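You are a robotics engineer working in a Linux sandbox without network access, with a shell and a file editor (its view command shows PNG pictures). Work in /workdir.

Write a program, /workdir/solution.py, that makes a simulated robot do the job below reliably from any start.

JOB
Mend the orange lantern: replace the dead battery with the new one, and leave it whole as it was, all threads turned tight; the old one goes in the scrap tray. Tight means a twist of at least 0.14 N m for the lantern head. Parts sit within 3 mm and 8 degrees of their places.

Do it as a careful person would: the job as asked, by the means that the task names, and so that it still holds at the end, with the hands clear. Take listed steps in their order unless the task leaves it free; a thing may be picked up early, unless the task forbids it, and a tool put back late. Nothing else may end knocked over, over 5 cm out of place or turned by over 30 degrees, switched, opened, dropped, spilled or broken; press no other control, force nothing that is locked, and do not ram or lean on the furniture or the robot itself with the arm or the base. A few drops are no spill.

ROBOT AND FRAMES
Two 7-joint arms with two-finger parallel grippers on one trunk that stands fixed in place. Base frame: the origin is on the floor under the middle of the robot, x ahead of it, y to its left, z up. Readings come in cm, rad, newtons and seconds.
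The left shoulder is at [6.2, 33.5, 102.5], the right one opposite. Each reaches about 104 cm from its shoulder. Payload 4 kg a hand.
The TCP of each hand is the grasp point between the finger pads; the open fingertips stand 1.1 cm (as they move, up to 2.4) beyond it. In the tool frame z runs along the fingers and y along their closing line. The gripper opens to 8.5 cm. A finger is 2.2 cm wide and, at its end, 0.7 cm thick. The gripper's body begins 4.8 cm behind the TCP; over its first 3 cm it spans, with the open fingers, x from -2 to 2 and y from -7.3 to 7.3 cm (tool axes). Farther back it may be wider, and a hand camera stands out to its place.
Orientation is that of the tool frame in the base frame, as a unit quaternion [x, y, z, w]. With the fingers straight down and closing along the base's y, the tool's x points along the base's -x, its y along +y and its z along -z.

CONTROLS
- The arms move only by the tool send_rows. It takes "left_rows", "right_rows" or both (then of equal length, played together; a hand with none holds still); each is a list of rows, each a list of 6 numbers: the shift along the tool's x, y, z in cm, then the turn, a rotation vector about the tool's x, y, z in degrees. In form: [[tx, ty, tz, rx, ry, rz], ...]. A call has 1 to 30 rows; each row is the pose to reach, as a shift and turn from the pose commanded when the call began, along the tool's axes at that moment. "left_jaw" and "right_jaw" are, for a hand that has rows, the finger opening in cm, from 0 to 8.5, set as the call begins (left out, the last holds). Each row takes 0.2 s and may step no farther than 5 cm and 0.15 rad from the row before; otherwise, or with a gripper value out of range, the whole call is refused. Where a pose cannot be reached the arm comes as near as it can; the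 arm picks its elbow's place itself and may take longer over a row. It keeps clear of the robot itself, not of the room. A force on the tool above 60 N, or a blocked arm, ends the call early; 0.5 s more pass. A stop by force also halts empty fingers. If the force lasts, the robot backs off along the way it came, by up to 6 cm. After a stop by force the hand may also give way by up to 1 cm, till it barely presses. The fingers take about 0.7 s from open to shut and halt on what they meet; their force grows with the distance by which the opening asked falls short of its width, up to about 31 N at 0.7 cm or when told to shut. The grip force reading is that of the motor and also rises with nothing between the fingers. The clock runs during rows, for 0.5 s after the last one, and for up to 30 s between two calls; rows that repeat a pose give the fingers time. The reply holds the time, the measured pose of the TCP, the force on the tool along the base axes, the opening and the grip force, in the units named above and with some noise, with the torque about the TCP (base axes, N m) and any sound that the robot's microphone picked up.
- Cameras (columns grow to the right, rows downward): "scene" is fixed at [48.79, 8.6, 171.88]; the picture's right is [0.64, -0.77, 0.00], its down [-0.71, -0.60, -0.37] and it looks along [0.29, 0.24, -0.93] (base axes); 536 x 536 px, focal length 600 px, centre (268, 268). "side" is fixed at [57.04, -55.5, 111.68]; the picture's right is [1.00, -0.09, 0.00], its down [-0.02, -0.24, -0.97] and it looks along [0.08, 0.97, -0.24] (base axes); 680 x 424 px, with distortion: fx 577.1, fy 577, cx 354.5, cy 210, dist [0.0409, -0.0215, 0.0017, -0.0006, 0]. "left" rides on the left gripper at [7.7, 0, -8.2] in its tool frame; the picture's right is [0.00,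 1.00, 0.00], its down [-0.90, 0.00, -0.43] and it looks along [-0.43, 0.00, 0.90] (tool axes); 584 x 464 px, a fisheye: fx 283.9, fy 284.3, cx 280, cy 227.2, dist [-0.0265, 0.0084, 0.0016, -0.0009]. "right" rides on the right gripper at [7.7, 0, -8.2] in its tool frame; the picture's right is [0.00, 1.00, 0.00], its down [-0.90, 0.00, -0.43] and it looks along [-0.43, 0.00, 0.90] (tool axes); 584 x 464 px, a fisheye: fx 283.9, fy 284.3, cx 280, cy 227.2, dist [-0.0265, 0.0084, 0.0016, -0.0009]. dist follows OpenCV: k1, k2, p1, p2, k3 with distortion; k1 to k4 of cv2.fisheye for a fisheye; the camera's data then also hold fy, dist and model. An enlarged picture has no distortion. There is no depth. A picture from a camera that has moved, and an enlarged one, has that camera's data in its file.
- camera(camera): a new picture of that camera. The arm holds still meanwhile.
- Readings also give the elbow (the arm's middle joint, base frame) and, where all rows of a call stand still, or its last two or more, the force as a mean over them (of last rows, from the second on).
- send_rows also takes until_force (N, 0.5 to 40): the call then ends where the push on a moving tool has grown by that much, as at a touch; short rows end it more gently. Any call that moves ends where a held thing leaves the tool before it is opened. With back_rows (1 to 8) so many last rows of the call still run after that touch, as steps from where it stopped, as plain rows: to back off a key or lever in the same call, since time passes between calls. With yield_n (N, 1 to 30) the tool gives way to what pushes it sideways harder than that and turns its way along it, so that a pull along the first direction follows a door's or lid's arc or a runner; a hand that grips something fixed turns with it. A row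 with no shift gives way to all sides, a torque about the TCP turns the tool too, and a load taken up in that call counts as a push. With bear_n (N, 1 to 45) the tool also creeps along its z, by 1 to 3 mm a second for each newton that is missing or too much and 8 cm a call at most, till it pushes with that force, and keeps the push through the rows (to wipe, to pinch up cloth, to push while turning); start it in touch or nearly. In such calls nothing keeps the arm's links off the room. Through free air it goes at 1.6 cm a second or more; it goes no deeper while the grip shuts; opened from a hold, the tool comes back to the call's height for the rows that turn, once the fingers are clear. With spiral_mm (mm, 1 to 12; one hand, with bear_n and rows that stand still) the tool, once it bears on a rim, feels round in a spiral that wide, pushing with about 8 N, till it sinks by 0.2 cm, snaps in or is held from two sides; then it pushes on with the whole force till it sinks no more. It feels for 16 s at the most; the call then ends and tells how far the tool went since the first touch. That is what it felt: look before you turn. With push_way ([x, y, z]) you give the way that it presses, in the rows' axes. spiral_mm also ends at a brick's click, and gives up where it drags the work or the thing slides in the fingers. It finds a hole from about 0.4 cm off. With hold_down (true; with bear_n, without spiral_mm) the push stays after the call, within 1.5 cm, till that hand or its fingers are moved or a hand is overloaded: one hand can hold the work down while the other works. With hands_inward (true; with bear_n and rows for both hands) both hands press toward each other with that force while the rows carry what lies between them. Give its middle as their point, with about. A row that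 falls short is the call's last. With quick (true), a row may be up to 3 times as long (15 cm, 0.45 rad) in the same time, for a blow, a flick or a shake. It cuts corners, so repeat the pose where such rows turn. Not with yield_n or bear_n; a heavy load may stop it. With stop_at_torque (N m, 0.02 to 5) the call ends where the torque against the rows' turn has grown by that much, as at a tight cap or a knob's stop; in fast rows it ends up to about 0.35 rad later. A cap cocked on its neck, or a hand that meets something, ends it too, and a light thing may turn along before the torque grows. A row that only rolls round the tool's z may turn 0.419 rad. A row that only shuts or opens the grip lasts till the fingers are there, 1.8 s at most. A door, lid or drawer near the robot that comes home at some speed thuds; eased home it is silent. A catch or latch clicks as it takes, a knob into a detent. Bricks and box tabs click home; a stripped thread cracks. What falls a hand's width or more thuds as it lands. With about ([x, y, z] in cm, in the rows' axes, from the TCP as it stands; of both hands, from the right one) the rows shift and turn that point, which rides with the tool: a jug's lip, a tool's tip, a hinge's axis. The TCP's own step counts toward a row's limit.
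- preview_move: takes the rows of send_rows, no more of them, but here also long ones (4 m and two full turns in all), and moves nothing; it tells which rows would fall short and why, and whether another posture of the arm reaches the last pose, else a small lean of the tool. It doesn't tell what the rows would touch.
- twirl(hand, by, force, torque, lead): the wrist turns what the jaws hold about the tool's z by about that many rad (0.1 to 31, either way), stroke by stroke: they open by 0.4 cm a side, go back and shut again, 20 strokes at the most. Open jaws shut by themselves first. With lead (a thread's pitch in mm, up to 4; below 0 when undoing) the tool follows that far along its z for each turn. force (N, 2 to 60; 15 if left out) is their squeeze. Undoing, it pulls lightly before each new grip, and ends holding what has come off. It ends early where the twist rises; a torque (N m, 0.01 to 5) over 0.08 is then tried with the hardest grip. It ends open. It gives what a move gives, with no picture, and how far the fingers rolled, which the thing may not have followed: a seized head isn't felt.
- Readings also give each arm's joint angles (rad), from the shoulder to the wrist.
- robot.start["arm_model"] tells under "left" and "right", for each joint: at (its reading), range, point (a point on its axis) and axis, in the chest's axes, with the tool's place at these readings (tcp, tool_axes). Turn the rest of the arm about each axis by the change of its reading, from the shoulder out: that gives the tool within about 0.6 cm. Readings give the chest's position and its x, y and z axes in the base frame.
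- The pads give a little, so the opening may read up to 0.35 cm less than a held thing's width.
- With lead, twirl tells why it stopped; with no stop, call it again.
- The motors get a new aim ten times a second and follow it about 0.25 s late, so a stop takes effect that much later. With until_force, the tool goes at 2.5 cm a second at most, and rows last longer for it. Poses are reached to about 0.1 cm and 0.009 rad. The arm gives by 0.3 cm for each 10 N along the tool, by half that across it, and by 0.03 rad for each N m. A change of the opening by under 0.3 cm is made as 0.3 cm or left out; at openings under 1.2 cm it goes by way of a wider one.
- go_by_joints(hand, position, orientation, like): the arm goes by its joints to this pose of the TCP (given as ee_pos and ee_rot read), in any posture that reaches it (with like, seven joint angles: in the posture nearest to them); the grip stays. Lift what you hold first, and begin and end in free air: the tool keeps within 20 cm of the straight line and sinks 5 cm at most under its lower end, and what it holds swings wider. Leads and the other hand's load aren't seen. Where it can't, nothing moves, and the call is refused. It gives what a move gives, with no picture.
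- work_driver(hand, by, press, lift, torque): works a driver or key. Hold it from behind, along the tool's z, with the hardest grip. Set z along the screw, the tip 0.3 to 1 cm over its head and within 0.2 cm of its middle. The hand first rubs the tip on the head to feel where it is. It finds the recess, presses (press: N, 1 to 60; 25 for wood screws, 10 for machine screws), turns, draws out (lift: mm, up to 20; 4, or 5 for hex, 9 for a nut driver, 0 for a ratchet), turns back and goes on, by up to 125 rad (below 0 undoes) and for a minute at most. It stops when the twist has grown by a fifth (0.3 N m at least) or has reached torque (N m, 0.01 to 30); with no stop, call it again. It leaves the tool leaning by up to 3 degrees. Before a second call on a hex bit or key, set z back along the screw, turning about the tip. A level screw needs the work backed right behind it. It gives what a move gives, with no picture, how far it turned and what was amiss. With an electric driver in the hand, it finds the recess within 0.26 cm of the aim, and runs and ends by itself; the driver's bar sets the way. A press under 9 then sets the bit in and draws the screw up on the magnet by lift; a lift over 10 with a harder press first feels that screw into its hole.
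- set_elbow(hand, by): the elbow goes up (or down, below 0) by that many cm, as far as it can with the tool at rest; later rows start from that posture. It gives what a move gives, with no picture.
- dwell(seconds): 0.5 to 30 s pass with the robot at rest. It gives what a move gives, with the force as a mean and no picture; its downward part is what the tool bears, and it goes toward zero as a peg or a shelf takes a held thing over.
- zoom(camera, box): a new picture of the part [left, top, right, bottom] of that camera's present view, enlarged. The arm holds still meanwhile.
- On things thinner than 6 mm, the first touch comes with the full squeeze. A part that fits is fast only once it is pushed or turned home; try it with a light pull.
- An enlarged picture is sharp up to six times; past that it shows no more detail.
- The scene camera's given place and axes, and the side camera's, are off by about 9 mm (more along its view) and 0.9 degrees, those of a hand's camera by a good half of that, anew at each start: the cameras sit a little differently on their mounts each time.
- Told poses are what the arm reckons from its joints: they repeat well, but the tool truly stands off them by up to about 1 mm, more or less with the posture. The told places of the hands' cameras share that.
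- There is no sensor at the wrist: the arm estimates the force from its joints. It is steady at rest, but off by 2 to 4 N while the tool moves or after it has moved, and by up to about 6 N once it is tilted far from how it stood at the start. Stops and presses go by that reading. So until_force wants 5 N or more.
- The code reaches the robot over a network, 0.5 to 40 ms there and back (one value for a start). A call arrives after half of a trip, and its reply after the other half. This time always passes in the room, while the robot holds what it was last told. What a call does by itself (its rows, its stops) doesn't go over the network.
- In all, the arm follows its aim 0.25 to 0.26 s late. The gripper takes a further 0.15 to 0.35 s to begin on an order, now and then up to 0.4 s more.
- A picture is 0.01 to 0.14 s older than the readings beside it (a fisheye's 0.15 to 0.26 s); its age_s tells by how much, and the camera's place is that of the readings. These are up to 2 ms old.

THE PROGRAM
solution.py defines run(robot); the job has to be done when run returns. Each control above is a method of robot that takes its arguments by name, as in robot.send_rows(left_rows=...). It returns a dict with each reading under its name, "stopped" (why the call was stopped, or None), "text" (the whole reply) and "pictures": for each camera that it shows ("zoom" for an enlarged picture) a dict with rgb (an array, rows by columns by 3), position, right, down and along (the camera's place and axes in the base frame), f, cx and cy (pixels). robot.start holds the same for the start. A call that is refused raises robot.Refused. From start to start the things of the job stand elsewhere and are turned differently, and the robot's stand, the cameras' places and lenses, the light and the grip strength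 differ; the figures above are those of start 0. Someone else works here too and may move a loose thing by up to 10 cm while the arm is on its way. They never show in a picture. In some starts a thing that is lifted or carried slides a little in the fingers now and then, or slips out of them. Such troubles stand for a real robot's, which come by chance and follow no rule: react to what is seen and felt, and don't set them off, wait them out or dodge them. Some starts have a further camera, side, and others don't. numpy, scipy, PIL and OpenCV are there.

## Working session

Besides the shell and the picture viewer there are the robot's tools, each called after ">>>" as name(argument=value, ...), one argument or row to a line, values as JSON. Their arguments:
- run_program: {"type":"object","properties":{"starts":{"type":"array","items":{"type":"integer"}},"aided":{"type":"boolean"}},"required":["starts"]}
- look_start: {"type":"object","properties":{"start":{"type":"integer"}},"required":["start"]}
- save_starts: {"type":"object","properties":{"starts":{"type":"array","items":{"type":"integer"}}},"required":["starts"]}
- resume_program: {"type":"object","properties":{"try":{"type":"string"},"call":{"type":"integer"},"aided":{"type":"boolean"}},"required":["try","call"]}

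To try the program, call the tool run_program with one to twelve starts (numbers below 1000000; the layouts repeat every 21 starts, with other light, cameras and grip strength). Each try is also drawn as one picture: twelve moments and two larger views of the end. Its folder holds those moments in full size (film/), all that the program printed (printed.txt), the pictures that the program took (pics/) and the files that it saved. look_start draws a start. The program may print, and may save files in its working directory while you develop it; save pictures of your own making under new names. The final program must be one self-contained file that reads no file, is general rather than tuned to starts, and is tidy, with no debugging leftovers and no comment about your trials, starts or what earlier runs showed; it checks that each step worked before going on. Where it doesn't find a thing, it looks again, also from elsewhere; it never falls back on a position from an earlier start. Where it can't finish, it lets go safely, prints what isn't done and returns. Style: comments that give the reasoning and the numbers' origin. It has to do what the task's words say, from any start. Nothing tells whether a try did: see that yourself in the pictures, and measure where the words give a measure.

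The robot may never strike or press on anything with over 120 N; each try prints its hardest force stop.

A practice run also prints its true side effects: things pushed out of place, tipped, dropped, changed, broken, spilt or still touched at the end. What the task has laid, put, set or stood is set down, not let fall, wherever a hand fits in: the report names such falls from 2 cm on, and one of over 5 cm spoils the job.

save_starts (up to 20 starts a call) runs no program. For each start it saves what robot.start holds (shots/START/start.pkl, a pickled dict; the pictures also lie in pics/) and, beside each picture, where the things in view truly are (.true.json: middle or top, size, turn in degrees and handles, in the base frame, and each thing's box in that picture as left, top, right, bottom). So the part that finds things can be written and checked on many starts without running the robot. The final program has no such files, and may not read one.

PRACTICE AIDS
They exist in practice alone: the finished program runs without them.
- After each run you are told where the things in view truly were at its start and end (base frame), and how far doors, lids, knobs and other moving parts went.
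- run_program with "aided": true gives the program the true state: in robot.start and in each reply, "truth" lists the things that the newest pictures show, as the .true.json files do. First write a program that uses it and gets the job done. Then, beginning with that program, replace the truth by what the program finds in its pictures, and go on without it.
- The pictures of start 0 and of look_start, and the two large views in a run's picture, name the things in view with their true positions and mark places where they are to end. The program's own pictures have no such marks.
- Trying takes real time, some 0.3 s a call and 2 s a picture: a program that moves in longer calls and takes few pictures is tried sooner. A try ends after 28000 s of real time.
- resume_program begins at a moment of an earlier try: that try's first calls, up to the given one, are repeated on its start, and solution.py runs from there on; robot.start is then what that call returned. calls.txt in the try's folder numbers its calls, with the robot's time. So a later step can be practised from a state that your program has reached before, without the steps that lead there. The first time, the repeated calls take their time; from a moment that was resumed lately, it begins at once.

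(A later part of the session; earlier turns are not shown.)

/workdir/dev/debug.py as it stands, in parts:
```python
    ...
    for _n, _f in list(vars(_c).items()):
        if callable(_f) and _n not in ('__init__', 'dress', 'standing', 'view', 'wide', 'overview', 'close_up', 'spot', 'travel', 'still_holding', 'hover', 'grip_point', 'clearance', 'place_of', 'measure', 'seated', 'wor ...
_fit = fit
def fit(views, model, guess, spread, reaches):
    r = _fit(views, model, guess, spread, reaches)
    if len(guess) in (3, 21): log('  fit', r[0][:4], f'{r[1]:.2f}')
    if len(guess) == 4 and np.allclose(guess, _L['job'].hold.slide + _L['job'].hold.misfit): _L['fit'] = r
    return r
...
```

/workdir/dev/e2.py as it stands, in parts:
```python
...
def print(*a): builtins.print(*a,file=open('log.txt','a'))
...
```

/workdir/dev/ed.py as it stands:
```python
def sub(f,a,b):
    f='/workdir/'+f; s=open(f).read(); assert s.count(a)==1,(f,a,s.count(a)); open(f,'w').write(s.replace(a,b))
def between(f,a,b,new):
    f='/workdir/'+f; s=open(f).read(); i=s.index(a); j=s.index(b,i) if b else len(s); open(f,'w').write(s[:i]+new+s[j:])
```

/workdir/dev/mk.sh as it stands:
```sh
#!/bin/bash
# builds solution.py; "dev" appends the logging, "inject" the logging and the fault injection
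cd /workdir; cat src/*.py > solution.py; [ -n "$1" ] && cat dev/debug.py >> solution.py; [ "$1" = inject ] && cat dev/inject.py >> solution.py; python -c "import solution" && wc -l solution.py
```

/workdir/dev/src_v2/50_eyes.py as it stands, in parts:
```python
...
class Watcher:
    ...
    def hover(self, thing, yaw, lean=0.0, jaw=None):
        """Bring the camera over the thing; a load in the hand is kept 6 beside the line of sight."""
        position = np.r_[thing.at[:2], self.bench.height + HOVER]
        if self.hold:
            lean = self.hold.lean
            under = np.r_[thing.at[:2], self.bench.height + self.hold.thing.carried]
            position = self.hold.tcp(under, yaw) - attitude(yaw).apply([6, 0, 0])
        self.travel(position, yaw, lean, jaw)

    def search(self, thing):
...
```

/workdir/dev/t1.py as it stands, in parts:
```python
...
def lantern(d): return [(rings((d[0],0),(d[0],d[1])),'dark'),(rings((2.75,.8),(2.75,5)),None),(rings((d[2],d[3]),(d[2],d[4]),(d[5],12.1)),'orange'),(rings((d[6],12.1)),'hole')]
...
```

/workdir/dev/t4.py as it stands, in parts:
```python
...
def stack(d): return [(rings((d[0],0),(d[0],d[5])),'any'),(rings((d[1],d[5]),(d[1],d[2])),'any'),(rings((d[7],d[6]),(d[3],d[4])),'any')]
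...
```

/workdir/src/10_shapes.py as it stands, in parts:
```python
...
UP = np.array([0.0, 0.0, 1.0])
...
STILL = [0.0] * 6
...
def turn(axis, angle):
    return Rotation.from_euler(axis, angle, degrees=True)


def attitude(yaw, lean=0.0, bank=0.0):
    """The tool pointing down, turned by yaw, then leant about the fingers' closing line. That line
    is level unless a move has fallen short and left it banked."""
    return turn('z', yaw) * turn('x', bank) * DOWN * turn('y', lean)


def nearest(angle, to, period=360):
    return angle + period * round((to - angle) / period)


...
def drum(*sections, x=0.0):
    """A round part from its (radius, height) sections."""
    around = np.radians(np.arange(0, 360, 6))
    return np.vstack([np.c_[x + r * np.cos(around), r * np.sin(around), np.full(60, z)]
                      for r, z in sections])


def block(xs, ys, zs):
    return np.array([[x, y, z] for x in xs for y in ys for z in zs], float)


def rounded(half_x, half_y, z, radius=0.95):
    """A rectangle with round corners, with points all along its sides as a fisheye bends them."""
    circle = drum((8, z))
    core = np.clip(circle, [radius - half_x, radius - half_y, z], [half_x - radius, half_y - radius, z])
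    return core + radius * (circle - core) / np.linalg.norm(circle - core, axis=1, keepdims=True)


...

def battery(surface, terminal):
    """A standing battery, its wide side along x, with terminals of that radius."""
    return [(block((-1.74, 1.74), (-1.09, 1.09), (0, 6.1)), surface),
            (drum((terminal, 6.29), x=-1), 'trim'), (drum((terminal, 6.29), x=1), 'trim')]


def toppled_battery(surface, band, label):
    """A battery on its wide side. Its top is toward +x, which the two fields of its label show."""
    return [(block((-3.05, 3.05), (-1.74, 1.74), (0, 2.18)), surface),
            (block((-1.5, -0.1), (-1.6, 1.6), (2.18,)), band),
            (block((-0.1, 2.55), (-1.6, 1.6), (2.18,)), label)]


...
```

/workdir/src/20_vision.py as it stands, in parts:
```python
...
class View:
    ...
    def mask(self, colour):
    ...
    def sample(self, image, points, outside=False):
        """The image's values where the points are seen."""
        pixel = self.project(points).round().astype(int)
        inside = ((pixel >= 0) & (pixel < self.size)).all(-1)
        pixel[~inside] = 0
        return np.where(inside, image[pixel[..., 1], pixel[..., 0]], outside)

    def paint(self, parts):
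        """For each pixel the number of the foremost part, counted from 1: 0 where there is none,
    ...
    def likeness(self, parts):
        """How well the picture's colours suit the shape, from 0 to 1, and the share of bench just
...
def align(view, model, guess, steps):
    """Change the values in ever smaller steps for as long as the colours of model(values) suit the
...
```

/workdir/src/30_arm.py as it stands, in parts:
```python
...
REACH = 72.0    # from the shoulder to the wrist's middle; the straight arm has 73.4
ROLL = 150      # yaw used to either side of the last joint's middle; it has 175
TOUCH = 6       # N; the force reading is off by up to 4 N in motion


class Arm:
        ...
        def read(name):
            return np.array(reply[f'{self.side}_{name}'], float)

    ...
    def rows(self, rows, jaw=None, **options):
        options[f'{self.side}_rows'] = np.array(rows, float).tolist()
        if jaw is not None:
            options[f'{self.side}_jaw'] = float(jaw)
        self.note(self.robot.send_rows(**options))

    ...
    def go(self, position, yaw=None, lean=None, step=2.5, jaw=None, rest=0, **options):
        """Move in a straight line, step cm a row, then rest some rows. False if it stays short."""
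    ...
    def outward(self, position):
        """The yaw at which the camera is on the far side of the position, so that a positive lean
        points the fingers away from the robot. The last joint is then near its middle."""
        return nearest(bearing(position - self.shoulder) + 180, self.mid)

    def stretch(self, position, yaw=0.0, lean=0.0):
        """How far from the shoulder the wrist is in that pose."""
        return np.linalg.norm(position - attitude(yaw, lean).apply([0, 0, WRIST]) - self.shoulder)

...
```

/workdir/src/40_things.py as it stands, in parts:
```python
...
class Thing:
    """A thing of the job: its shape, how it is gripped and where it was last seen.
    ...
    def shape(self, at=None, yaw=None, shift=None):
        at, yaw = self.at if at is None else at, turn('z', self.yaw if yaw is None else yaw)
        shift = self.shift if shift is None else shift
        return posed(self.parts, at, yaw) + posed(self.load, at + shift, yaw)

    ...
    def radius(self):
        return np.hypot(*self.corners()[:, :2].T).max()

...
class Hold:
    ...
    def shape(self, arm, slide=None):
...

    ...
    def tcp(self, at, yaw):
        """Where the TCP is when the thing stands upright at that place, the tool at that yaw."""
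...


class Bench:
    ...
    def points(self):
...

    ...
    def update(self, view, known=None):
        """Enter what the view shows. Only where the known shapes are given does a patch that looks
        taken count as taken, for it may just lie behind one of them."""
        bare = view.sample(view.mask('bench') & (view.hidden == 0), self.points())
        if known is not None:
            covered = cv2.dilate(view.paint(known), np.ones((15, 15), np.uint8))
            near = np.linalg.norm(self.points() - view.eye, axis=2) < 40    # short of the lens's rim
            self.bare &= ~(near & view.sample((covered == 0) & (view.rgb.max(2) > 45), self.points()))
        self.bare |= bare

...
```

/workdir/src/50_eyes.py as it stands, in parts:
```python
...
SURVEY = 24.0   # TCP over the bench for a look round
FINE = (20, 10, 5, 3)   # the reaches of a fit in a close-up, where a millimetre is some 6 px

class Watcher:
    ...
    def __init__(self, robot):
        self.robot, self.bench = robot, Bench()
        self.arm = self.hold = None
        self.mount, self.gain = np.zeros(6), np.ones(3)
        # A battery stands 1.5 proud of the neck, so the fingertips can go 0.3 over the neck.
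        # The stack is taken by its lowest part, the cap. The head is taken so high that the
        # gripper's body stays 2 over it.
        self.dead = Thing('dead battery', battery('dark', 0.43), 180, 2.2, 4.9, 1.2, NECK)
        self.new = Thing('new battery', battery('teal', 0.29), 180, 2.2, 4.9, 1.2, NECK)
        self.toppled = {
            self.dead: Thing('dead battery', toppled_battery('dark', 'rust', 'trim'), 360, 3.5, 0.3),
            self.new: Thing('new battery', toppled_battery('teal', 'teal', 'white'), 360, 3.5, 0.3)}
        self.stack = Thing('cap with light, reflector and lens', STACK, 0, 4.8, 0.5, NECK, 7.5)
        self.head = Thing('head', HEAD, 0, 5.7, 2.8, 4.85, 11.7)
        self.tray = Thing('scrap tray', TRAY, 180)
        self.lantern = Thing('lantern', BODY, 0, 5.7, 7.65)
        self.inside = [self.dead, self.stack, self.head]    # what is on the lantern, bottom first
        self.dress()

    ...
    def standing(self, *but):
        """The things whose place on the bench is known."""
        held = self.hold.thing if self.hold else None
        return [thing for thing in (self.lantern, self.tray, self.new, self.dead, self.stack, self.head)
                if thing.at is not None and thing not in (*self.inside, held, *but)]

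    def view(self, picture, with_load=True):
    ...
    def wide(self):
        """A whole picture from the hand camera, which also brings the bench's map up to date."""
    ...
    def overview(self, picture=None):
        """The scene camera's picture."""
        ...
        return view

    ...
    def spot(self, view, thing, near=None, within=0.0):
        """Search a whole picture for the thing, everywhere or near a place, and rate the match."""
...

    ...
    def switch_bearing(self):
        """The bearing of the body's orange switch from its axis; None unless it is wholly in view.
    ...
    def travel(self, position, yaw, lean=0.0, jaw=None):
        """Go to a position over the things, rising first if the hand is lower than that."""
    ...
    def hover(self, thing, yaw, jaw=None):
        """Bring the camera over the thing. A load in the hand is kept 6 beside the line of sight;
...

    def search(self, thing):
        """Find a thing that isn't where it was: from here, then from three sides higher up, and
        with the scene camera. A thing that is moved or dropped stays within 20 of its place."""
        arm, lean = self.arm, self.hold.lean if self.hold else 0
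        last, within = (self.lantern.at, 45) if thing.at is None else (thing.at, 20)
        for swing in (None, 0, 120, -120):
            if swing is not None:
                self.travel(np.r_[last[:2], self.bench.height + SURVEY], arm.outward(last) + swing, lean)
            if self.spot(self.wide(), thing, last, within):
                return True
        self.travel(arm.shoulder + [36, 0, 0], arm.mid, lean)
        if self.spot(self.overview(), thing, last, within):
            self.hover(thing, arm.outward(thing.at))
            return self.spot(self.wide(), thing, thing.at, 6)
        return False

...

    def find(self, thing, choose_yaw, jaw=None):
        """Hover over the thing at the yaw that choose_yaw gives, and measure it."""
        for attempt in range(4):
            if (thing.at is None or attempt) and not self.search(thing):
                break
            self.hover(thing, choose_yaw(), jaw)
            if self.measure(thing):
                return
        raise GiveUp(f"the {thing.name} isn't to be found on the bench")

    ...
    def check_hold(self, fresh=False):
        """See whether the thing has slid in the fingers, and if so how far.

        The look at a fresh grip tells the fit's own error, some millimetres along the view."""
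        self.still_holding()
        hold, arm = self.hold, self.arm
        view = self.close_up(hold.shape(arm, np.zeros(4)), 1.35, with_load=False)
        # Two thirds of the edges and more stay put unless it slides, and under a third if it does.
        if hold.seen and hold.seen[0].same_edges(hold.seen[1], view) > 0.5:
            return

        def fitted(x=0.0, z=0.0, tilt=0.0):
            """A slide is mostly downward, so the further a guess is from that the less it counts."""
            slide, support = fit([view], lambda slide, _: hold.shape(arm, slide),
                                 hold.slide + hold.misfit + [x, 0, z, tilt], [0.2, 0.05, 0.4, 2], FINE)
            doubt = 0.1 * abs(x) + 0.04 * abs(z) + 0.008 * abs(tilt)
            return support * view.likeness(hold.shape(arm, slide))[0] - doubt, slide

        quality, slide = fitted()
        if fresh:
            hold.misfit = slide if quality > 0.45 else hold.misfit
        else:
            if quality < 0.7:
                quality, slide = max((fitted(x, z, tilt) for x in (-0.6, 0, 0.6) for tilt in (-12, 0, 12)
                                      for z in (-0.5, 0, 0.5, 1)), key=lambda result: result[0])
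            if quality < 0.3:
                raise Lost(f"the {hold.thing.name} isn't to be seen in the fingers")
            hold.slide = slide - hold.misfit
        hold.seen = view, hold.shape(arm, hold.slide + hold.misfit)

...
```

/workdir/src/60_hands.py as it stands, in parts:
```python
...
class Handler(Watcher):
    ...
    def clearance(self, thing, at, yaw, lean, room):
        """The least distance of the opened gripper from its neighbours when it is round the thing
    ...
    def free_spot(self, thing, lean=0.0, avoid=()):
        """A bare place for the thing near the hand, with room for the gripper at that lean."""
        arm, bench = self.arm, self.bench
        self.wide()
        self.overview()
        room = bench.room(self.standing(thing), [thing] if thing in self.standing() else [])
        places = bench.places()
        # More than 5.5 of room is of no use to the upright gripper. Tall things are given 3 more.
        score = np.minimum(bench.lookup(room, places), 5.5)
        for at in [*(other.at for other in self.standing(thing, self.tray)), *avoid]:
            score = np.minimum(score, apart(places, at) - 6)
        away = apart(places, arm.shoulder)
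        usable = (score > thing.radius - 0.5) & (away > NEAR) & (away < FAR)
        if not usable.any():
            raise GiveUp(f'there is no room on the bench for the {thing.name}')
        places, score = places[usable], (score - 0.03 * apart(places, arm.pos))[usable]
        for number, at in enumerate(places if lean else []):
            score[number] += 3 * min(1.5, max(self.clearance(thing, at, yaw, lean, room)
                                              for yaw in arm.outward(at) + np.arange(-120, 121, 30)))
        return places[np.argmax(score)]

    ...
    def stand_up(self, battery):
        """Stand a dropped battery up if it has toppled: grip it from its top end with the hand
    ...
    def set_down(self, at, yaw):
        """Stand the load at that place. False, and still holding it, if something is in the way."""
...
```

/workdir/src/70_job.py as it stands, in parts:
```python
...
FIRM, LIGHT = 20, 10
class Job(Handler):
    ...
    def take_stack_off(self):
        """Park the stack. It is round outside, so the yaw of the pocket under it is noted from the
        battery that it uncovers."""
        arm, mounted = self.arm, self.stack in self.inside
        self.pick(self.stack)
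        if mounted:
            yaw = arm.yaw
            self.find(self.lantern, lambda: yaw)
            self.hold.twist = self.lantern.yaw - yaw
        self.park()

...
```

View /workdir/dev/m1.png

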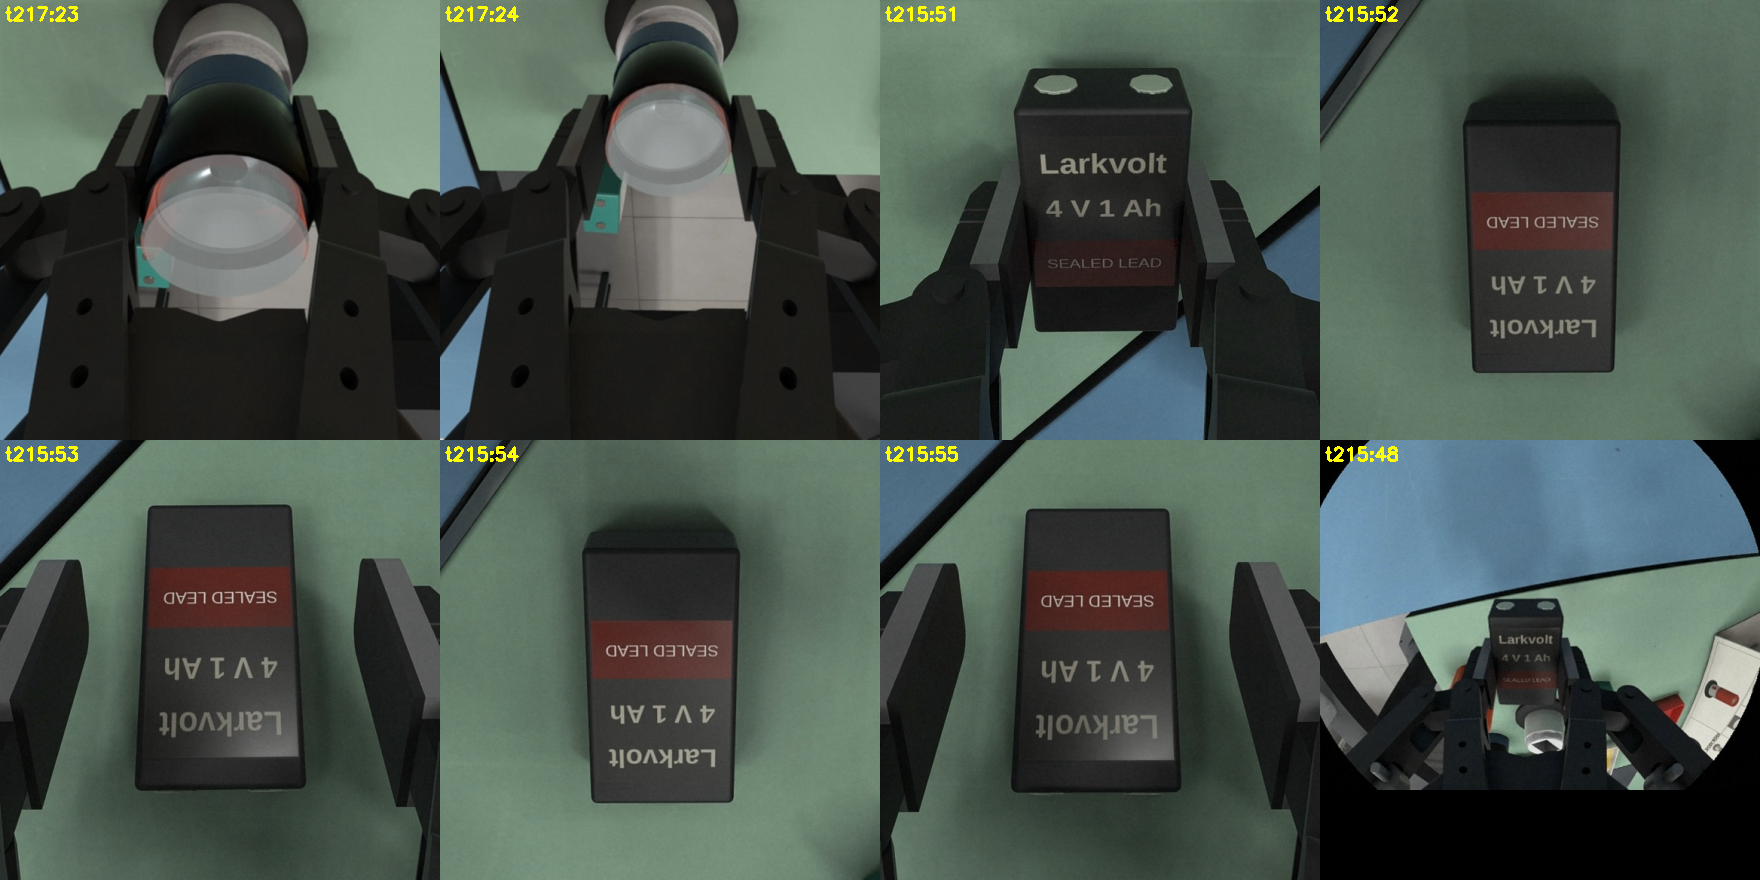

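```bash
cd /workdir; cp -r src dev/src_v3; dev/mk.sh; awk 'length>100{print FILENAME":"FNR": "length": "$0}' src/*.py; python -m pyflakes solution.py 2>&1 | head; sed -n '/def stand_up/,/def lift/p' src/60_hands.py
```

```text
1485 solution.py
src/10_shapes.py:75: 104:     core = np.clip(circle, [radius - half_x, radius - half_y, z], [half_x - radius, half_y - radius, z])
src/20_vision.py:140: 103:                 offset = steps[2:-2][best[1]] + np.clip((before[best] - after[best]) / bend / 2, -1, 1)
src/20_vision.py:150: 104:         return ((pixels[start] + (pixels[end] - pixels[start]) * share[:, None] - edge) * normal).sum(1)
src/20_vision.py:153: 101:         """The share of the shape's crosswise edges that a later picture shows at the same pixels."""
src/40_things.py:60: 101:         return self.PADS + turn('y', slide[3]).apply(offset - self.PADS) + slide[:3], lean - slide[3]
src/40_things.py:107: 101:             near = np.linalg.norm(self.points() - view.eye, axis=2) < 40    # short of the lens's rim
src/40_things.py:108: 102:             self.bare &= ~(near & view.sample((covered == 0) & (view.rgb.max(2) > 45), self.points()))
src/50_eyes.py:22: 101:             self.dead: Thing('dead battery', toppled_battery('dark', 'rust', 'trim'), 360, 3.5, 0.3),
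src/50_eyes.py:48: 104:         return [thing for thing in (self.lantern, self.tray, self.new, self.dead, self.stack, self.head)
src/50_eyes.py:116: 103:         found = [align(view, model, [*at[:2], thing.yaw + more], [0.8, 0.8, 24 if thing.period else 0])
src/50_eyes.py:173: 103:             position, lean = self.hold.tcp(under, yaw) - attitude(yaw).apply([6, 0, 0]), self.hold.lean
src/50_eyes.py:186: 105:                 self.travel(np.r_[last[:2], self.bench.height + SURVEY], arm.outward(last) + swing, lean)
src/50_eyes.py:266: 102:             astray = values[9:].reshape(-1, 3)[views.index(view)]   # the arm's own error in that pose
src/50_eyes.py:270: 108:         values, support = fit(views, model, np.r_[lantern.at, np.zeros(18)], spread, (60, 40, 20, 10, 5, 3))
src/50_eyes.py:289: 101:             """A slide is mostly downward, so the further a guess is from that the less it counts."""
src/50_eyes.py:291: 103:                                  hold.slide + hold.misfit + [x, 0, z, tilt], [0.2, 0.05, 0.4, 2], FINE)
src/50_eyes.py:300: 105:                 quality, slide = max((fitted(x, z, tilt) for x in (-0.6, 0, 0.6) for tilt in (-12, 0, 12)
src/50_eyes.py:318: 102:         """Whether the dead battery is in the tray, lying or standing: a dark patch within the red."""
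src/60_hands.py:9: 108: BULK = np.vstack([block((5.5, 7.7, 10), (-2.2, 0, 2.2), (-6,)), drum((4, -8.5), (5, -12), (5.5, -16))[::5]])
src/60_hands.py:64: 101:                                               for yaw in arm.outward(at) + np.arange(-120, 121, 30)))
src/60_hands.py:122: 102:         """Move a thing that the upright hand can't reach to a nearer place, with the hand leaning."""
src/60_hands.py:163: 102:         """Raise the load clear of the lantern and of the other things, and see that it came along."""
src/60_hands.py:186: 107:         free = self.arm.go(self.hold.tcp(at, yaw), yaw, self.hold.lean, 0.5, rest=1, until_force=TOUCH + 3)
src/60_hands.py:191: 101:         """Lower the load till it bears, at most 1.5 under that place; returns its height over it."""
src/70_job.py:118: 106:             far = arm.stretch(self.hold.tcp(place + 5 * UP, outward()), outward(), self.hold.lean) > REACH
src/70_job.py:199: 103:                 arm.rows([STILL] * 2 + [[0, 0, 0, 0, 0, by] for by in (2, 4, 6, 8, 8, 8)], bear_n=FIRM)
src/70_job.py:201: 101:                 if seen is not None and nearest(switch - seen, 0) > 4.5:    # it reads to 1.5 degrees
src/70_job.py:215: 104:             self.to_do.insert(0, (f'standing the {thing.name} up', thing, lambda: self.stand_up(thing)))
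python3.13: No module named pyflakes
    def stand_up(self, battery):
        """Stand a dropped battery up if it has toppled: grip it from its top end with the hand
        leaning by 50 degrees, and set it down with the hand leaning by 40 the other way.

        The leaning hand needs room, so the battery is first laid where there is some."""
        arm, lying = self.arm, self.toppled[battery]
        if battery in self.inside or self.likeliest([battery, lying], battery.at) is battery:
            return
        battery.at, tried = None, []
        while self.hold is None:
            if len(tried) == 4:
                raise GiveUp(f"the toppled {battery.name} couldn't be stood up")
            self.pick(lying)
            at = self.free_spot(lying, 50, tried)
            middle = arm.outward(at)
            yaw = nearest(self.free_yaw(lying, at, middle, 50) - self.hold.twist, middle)
            tried.append(at)
            if not self.set_down(at, np.clip(yaw, middle - ROLL, middle + ROLL)):
                self.park()
            elif abs(yaw - middle) < ROLL + 10:     # else the wrist couldn't turn it far enough
                with contextlib.suppress(GiveUp):
                    self.grip(lying, lambda: nearest(lying.yaw, middle), 50, tries=1)
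        # From here on it counts as standing, but gripped across its wide side, near its middle.
        across = Thing(battery.name, battery.parts, 180, lying.width, 2.2)
        underside = lying.at + turn('z', arm.yaw).apply([-3.05, 0, 1.09])
        self.hold = Hold(across, underside, arm, -40, 90)
        self.check_hold(fresh=True)
        self.lift()
        self.park()
        battery.at, battery.yaw = across.at, across.yaw

    def lift(self):
```

```bash
cd /workdir; python - <<'EOF'
import sys; sys.path.insert(0,'dev')
from ed import *
S,V,A,T,E,H,J=['src/'+n+'.py' for n in ('10_shapes','20_vision','30_arm','40_things','50_eyes','60_hands','70_job')]
sub(S,'''    circle = drum((8, z))
    core = np.clip(circle, [radius - half_x, radius - half_y, z], [half_x - radius, half_y - radius, z])
''','''    circle, x, y = drum((8, z)), half_x - radius, half_y - radius
    core = np.clip(circle, [-x, -y, z], [x, y, z])
''')
sub(S,'''def battery(surface, terminal):
    """A standing battery, its wide side along x, with terminals of that radius."""''','''def standing_battery(surface, terminal):
    """A battery with its wide side along x, and terminals of that radius."""''')
sub(V,'''                offset = steps[2:-2][best[1]] + np.clip((before[best] - after[best]) / bend / 2, -1, 1)
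''','''                fraction = np.clip((before[best] - after[best]) / bend / 2, -1, 1)
                offset = steps[2:-2][best[1]] + fraction
''')
sub(V,'''        return ((pixels[start] + (pixels[end] - pixels[start]) * share[:, None] - edge) * normal).sum(1)
''','''        outline = pixels[start] + (pixels[end] - pixels[start]) * share[:, None]
        return ((outline - edge) * normal).sum(1)
''')
sub(V,"that a later picture shows at the same pixels.","that a later picture shows unmoved.")
sub(T,'''        return self.PADS + turn('y', slide[3]).apply(offset - self.PADS) + slide[:3], lean - slide[3]
''','''        tilted = self.PADS + turn('y', slide[3]).apply(offset - self.PADS)
        return tilted + slide[:3], lean - slide[3]
''')
between(T,"        bare = view.sample(view.mask('bench')","        self.bare |= bare","""        points = self.points()
        bare = view.sample(view.mask('bench') & (view.hidden == 0), points)
        if known is not None:
            covered = cv2.dilate(view.paint(known), np.ones((15, 15), np.uint8))
            # Far off and in the fisheye's black corners the picture tells nothing.
            near = np.linalg.norm(points - view.eye, axis=2) < 40
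            self.bare &= ~(near & view.sample((covered == 0) & (view.rgb.max(2) > 45), points))
""")
sub(E,"battery('dark', 0.43)","standing_battery('dark', 0.43)")
sub(E,"battery('teal', 0.29)","standing_battery('teal', 0.29)")
between(E,"        self.toppled = {","        self.stack = ","""        self.toppled = {thing: Thing(thing.name, toppled_battery(*surfaces), 360, 3.5, 0.3)
                        for thing, surfaces in ((self.dead, ('dark', 'rust', 'trim')),
                                                (self.new, ('teal', 'teal', 'white')))}
""")
sub(E,'''        held = self.hold.thing if self.hold else None
        return [thing for thing in (self.lantern, self.tray, self.new, self.dead, self.stack, self.head)
                if thing.at is not None and thing not in (*self.inside, held, *but)]
''','''        things = self.lantern, self.tray, self.new, self.dead, self.stack, self.head
        elsewhere = *self.inside, self.hold and self.hold.thing, *but
        return [thing for thing in things if thing.at is not None and thing not in elsewhere]
''')
sub(E,'''        found = [align(view, model, [*at[:2], thing.yaw + more], [0.8, 0.8, 24 if thing.period else 0])
''','''        steps = [0.8, 0.8, 24 if thing.period else 0]
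        found = [align(view, model, [*at[:2], thing.yaw + more], steps)
''')
sub(E,'''            position, lean = self.hold.tcp(under, yaw) - attitude(yaw).apply([6, 0, 0]), self.hold.lean
''','''            position = self.hold.tcp(under, yaw) - attitude(yaw).apply([6, 0, 0])
            lean = self.hold.lean
''')
between(E,"    def search(self","    def find(",'''    def survey(self, at, swing):
        """A whole picture from high over a place, with the camera swung that far round it."""
        self.travel(np.r_[at[:2], self.bench.height + SURVEY], self.arm.outward(at) + swing,
                    self.hold.lean if self.hold else 0)
        return self.wide()

    def search(self, thing):
        """Find a thing that isn't where it was: from here, then from three sides higher up, and
        with the scene camera. A thing that is moved or dropped stays within 20 of its place; one
        that hasn't been seen yet is looked for all round the lantern."""
        arm = self.arm
        last, within = (self.lantern.at, 45) if thing.at is None else (thing.at, 20)
        if (self.spot(self.wide(), thing, last, within)
                or any(self.spot(self.survey(last, swing), thing, last, within) for swing in SIDES)):
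            return True
        self.travel(arm.shoulder + [36, 0, 0], arm.mid, self.hold.lean if self.hold else 0)
        if self.spot(self.overview(), thing, last, within):
            self.hover(thing, arm.outward(thing.at))
            return self.spot(self.wide(), thing, thing.at, 6) > 0
        return False

    def likeliest(self, forms, near):
        """Look at a place from three sides, and return that form of a thing which matches best.
        A wrong form may get up to 0.55, so the first stays the answer unless one gets more."""
        best = 0.6, forms[0], near, 0.0
        for swing in SIDES:
            view = self.survey(near, swing)
            for form in forms:
                quality = self.spot(view, form, near, 15)
                if quality > best[0]:
                    best = quality, form, form.at, form.yaw
        form = best[1]
        form.at, form.yaw = best[2:]
        return form

''')
sub(E,"FINE = (20","SIDES = (0, 120, -120)\nFINE = (20")
sub(E,'''            astray = values[9:].reshape(-1, 3)[views.index(view)]   # the arm's own error in that pose
''','''            astray = values[9:].reshape(-1, 3)[views.index(view)]   # the arm's error in that pose
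''')
sub(E,'''        values, support = fit(views, model, np.r_[lantern.at, np.zeros(18)], spread, (60, 40, 20, 10, 5, 3))
        if support < 0.8:       # 0.98 is usual; less means that the lantern was moved meanwhile
''','''        guess = np.r_[lantern.at, np.zeros(18)]
        values, support = fit(views, model, guess, spread, (60, 40, *FINE))
        if support < 0.8:       # nearly all of the outline fits unless it was moved meanwhile
''')
between(E,"        def fitted(x","        quality, slide = fitted()",'''        def fitted(x=0.0, z=0.0, tilt=0.0):
            """A slide is mostly downward, so a guess counts the less the farther it is off that."""
            guess = hold.slide + hold.misfit + [x, 0, z, tilt]
            slide, support = fit([view], lambda slide, _: hold.shape(arm, slide), guess,
                                 [0.2, 0.05, 0.4, 2], FINE)
            doubt = 0.1 * abs(x) + 0.04 * abs(z) + 0.008 * abs(tilt)
            return support * view.likeness(hold.shape(arm, slide))[0] - doubt, slide

''')
sub(E,'''                quality, slide = max((fitted(x, z, tilt) for x in (-0.6, 0, 0.6) for tilt in (-12, 0, 12)
                                      for z in (-0.5, 0, 0.5, 1)), key=lambda result: result[0])
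''','''                fits = [fitted(x, z, tilt) for x in (-0.6, 0, 0.6) for z in (-0.5, 0, 0.5, 1)
                        for tilt in (-12, 0, 12)]
                quality, slide = max(fits, key=lambda result: result[0])
''')
sub(E,'"""Whether the dead battery is in the tray, lying or standing: a dark patch within the red."""','"""Whether the dead battery lies or stands in the tray: a dark patch within the red."""')
sub(H,'''BULK = np.vstack([block((5.5, 7.7, 10), (-2.2, 0, 2.2), (-6,)), drum((4, -8.5), (5, -12), (5.5, -16))[::5]])''','''BULK = np.vstack([block((5.5, 7.7, 10), (-2.2, 0, 2.2), (-6,)),
                  drum((4, -8.5), (5, -12), (5.5, -16))[::5]])''')
sub(H,'''            score[number] += 3 * min(1.5, max(self.clearance(thing, at, yaw, lean, room)
                                              for yaw in arm.outward(at) + np.arange(-120, 121, 30)))
''','''            yaws = arm.outward(at) + np.arange(-120, 121, 30)
            spare = max(self.clearance(thing, at, yaw, lean, room) for yaw in yaws)
            score[number] += 3 * min(1.5, spare)
''')
sub(H,'"""Move a thing that the upright hand can\'t reach to a nearer place, with the hand leaning."""','"""With the hand leaning, fetch a thing that the upright hand can\'t reach."""')
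sub(H,'"""Raise the load clear of the lantern and of the other things, and see that it came along."""','"""Raise the load clear of the lantern and the other things, and see that it came along."""')
sub(H,'''        free = self.arm.go(self.hold.tcp(at, yaw), yaw, self.hold.lean, 0.5, rest=1, until_force=TOUCH + 3)
''','''        free = self.arm.go(self.hold.tcp(at, yaw), yaw, self.hold.lean, 0.5, rest=1,
                           until_force=BUMP)
''')
sub(H,'"""Lower the load till it bears, at most 1.5 under that place; returns its height over it."""','"""Lower the load till it bears, at most 1.5 under that place; return its height over it."""')
sub(A,"TOUCH = 6       # N; the force reading is off by up to 4 N in motion\n","# The force reading is off by up to 4 N in motion, so these end a move at a touch that is\n# expected and at one that isn't.\nTOUCH, BUMP = 6, 9\n")
import re
for f in (H,J):
    s=open(f).read().replace('TOUCH + 3','BUMP'); open(f,'w').write(s)
sub(J,'''            far = arm.stretch(self.hold.tcp(place + 5 * UP, outward()), outward(), self.hold.lean) > REACH
            if far or not self.set_down(place, outward()):
''','''            yaw = outward()
            far = arm.stretch(self.hold.tcp(place + 5 * UP, yaw), yaw, self.hold.lean) > REACH
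            if far or not self.set_down(place, yaw):
''')
sub(J,'''                arm.rows([STILL] * 2 + [[0, 0, 0, 0, 0, by] for by in (2, 4, 6, 8, 8, 8)], bear_n=FIRM)
                seen = self.switch_bearing()
                if seen is not None and nearest(switch - seen, 0) > 4.5:    # it reads to 1.5 degrees
''','''                arm.rows([[0, 0, 0, 0, 0, by] for by in (0, 0, 2, 4, 6, 8, 8, 8)], bear_n=FIRM)
                seen = self.switch_bearing()
                if seen is not None and nearest(switch - seen, 0) > 4.5:    # thrice its error
''')
sub(J,'''            self.to_do.insert(0, (f'standing the {thing.name} up', thing, lambda: self.stand_up(thing)))
''','''            step = f'standing the {thing.name} up', thing, lambda: self.stand_up(thing)
            self.to_do.insert(0, step)
''')
sub(J,'''        """Park the stack. It is round outside, so the yaw of the pocket under it is noted from the
        battery that it uncovers."""''','''        """Park the stack. So that it can go back turned as it was, its yaw is reckoned from that of
        the battery that it uncovers."""''')
sub('dev/debug.py',"'seated', 'work', 'aligned')","'seated', 'work', 'aligned', 'survey')")
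EOF
awk 'length>100{print FILENAME":"FNR": "length": "$0}' src/*.py; dev/mk.sh dev
```

```text
src/50_eyes.py:195: 101:                 or any(self.spot(self.survey(last, swing), thing, last, within) for swing in SIDES)):
1587 solution.py
```

```bash
cd /workdir; python - <<'EOF'
import sys; sys.path.insert(0,'dev')
from ed import *
sub('src/50_eyes.py','''        if (self.spot(self.wide(), thing, last, within)
                or any(self.spot(self.survey(last, swing), thing, last, within) for swing in SIDES)):
            return True
''','''        if self.spot(self.wide(), thing, last, within):
            return True
        if any(self.spot(self.survey(last, swing), thing, last, within) for swing in SIDES):
            return True
''')
EOF
dev/mk.sh dev; python - <<'EOF'
print([(s,s%21) for s in (300,305,306,309,311,312,313,310,308,307,303,304)])
EOF
```

```text
1588 solution.py
[(300, 6), (305, 11), (306, 12), (309, 15), (311, 17), (312, 18), (313, 19), (310, 16), (308, 14), (307, 13), (303, 9), (304, 10)]
```

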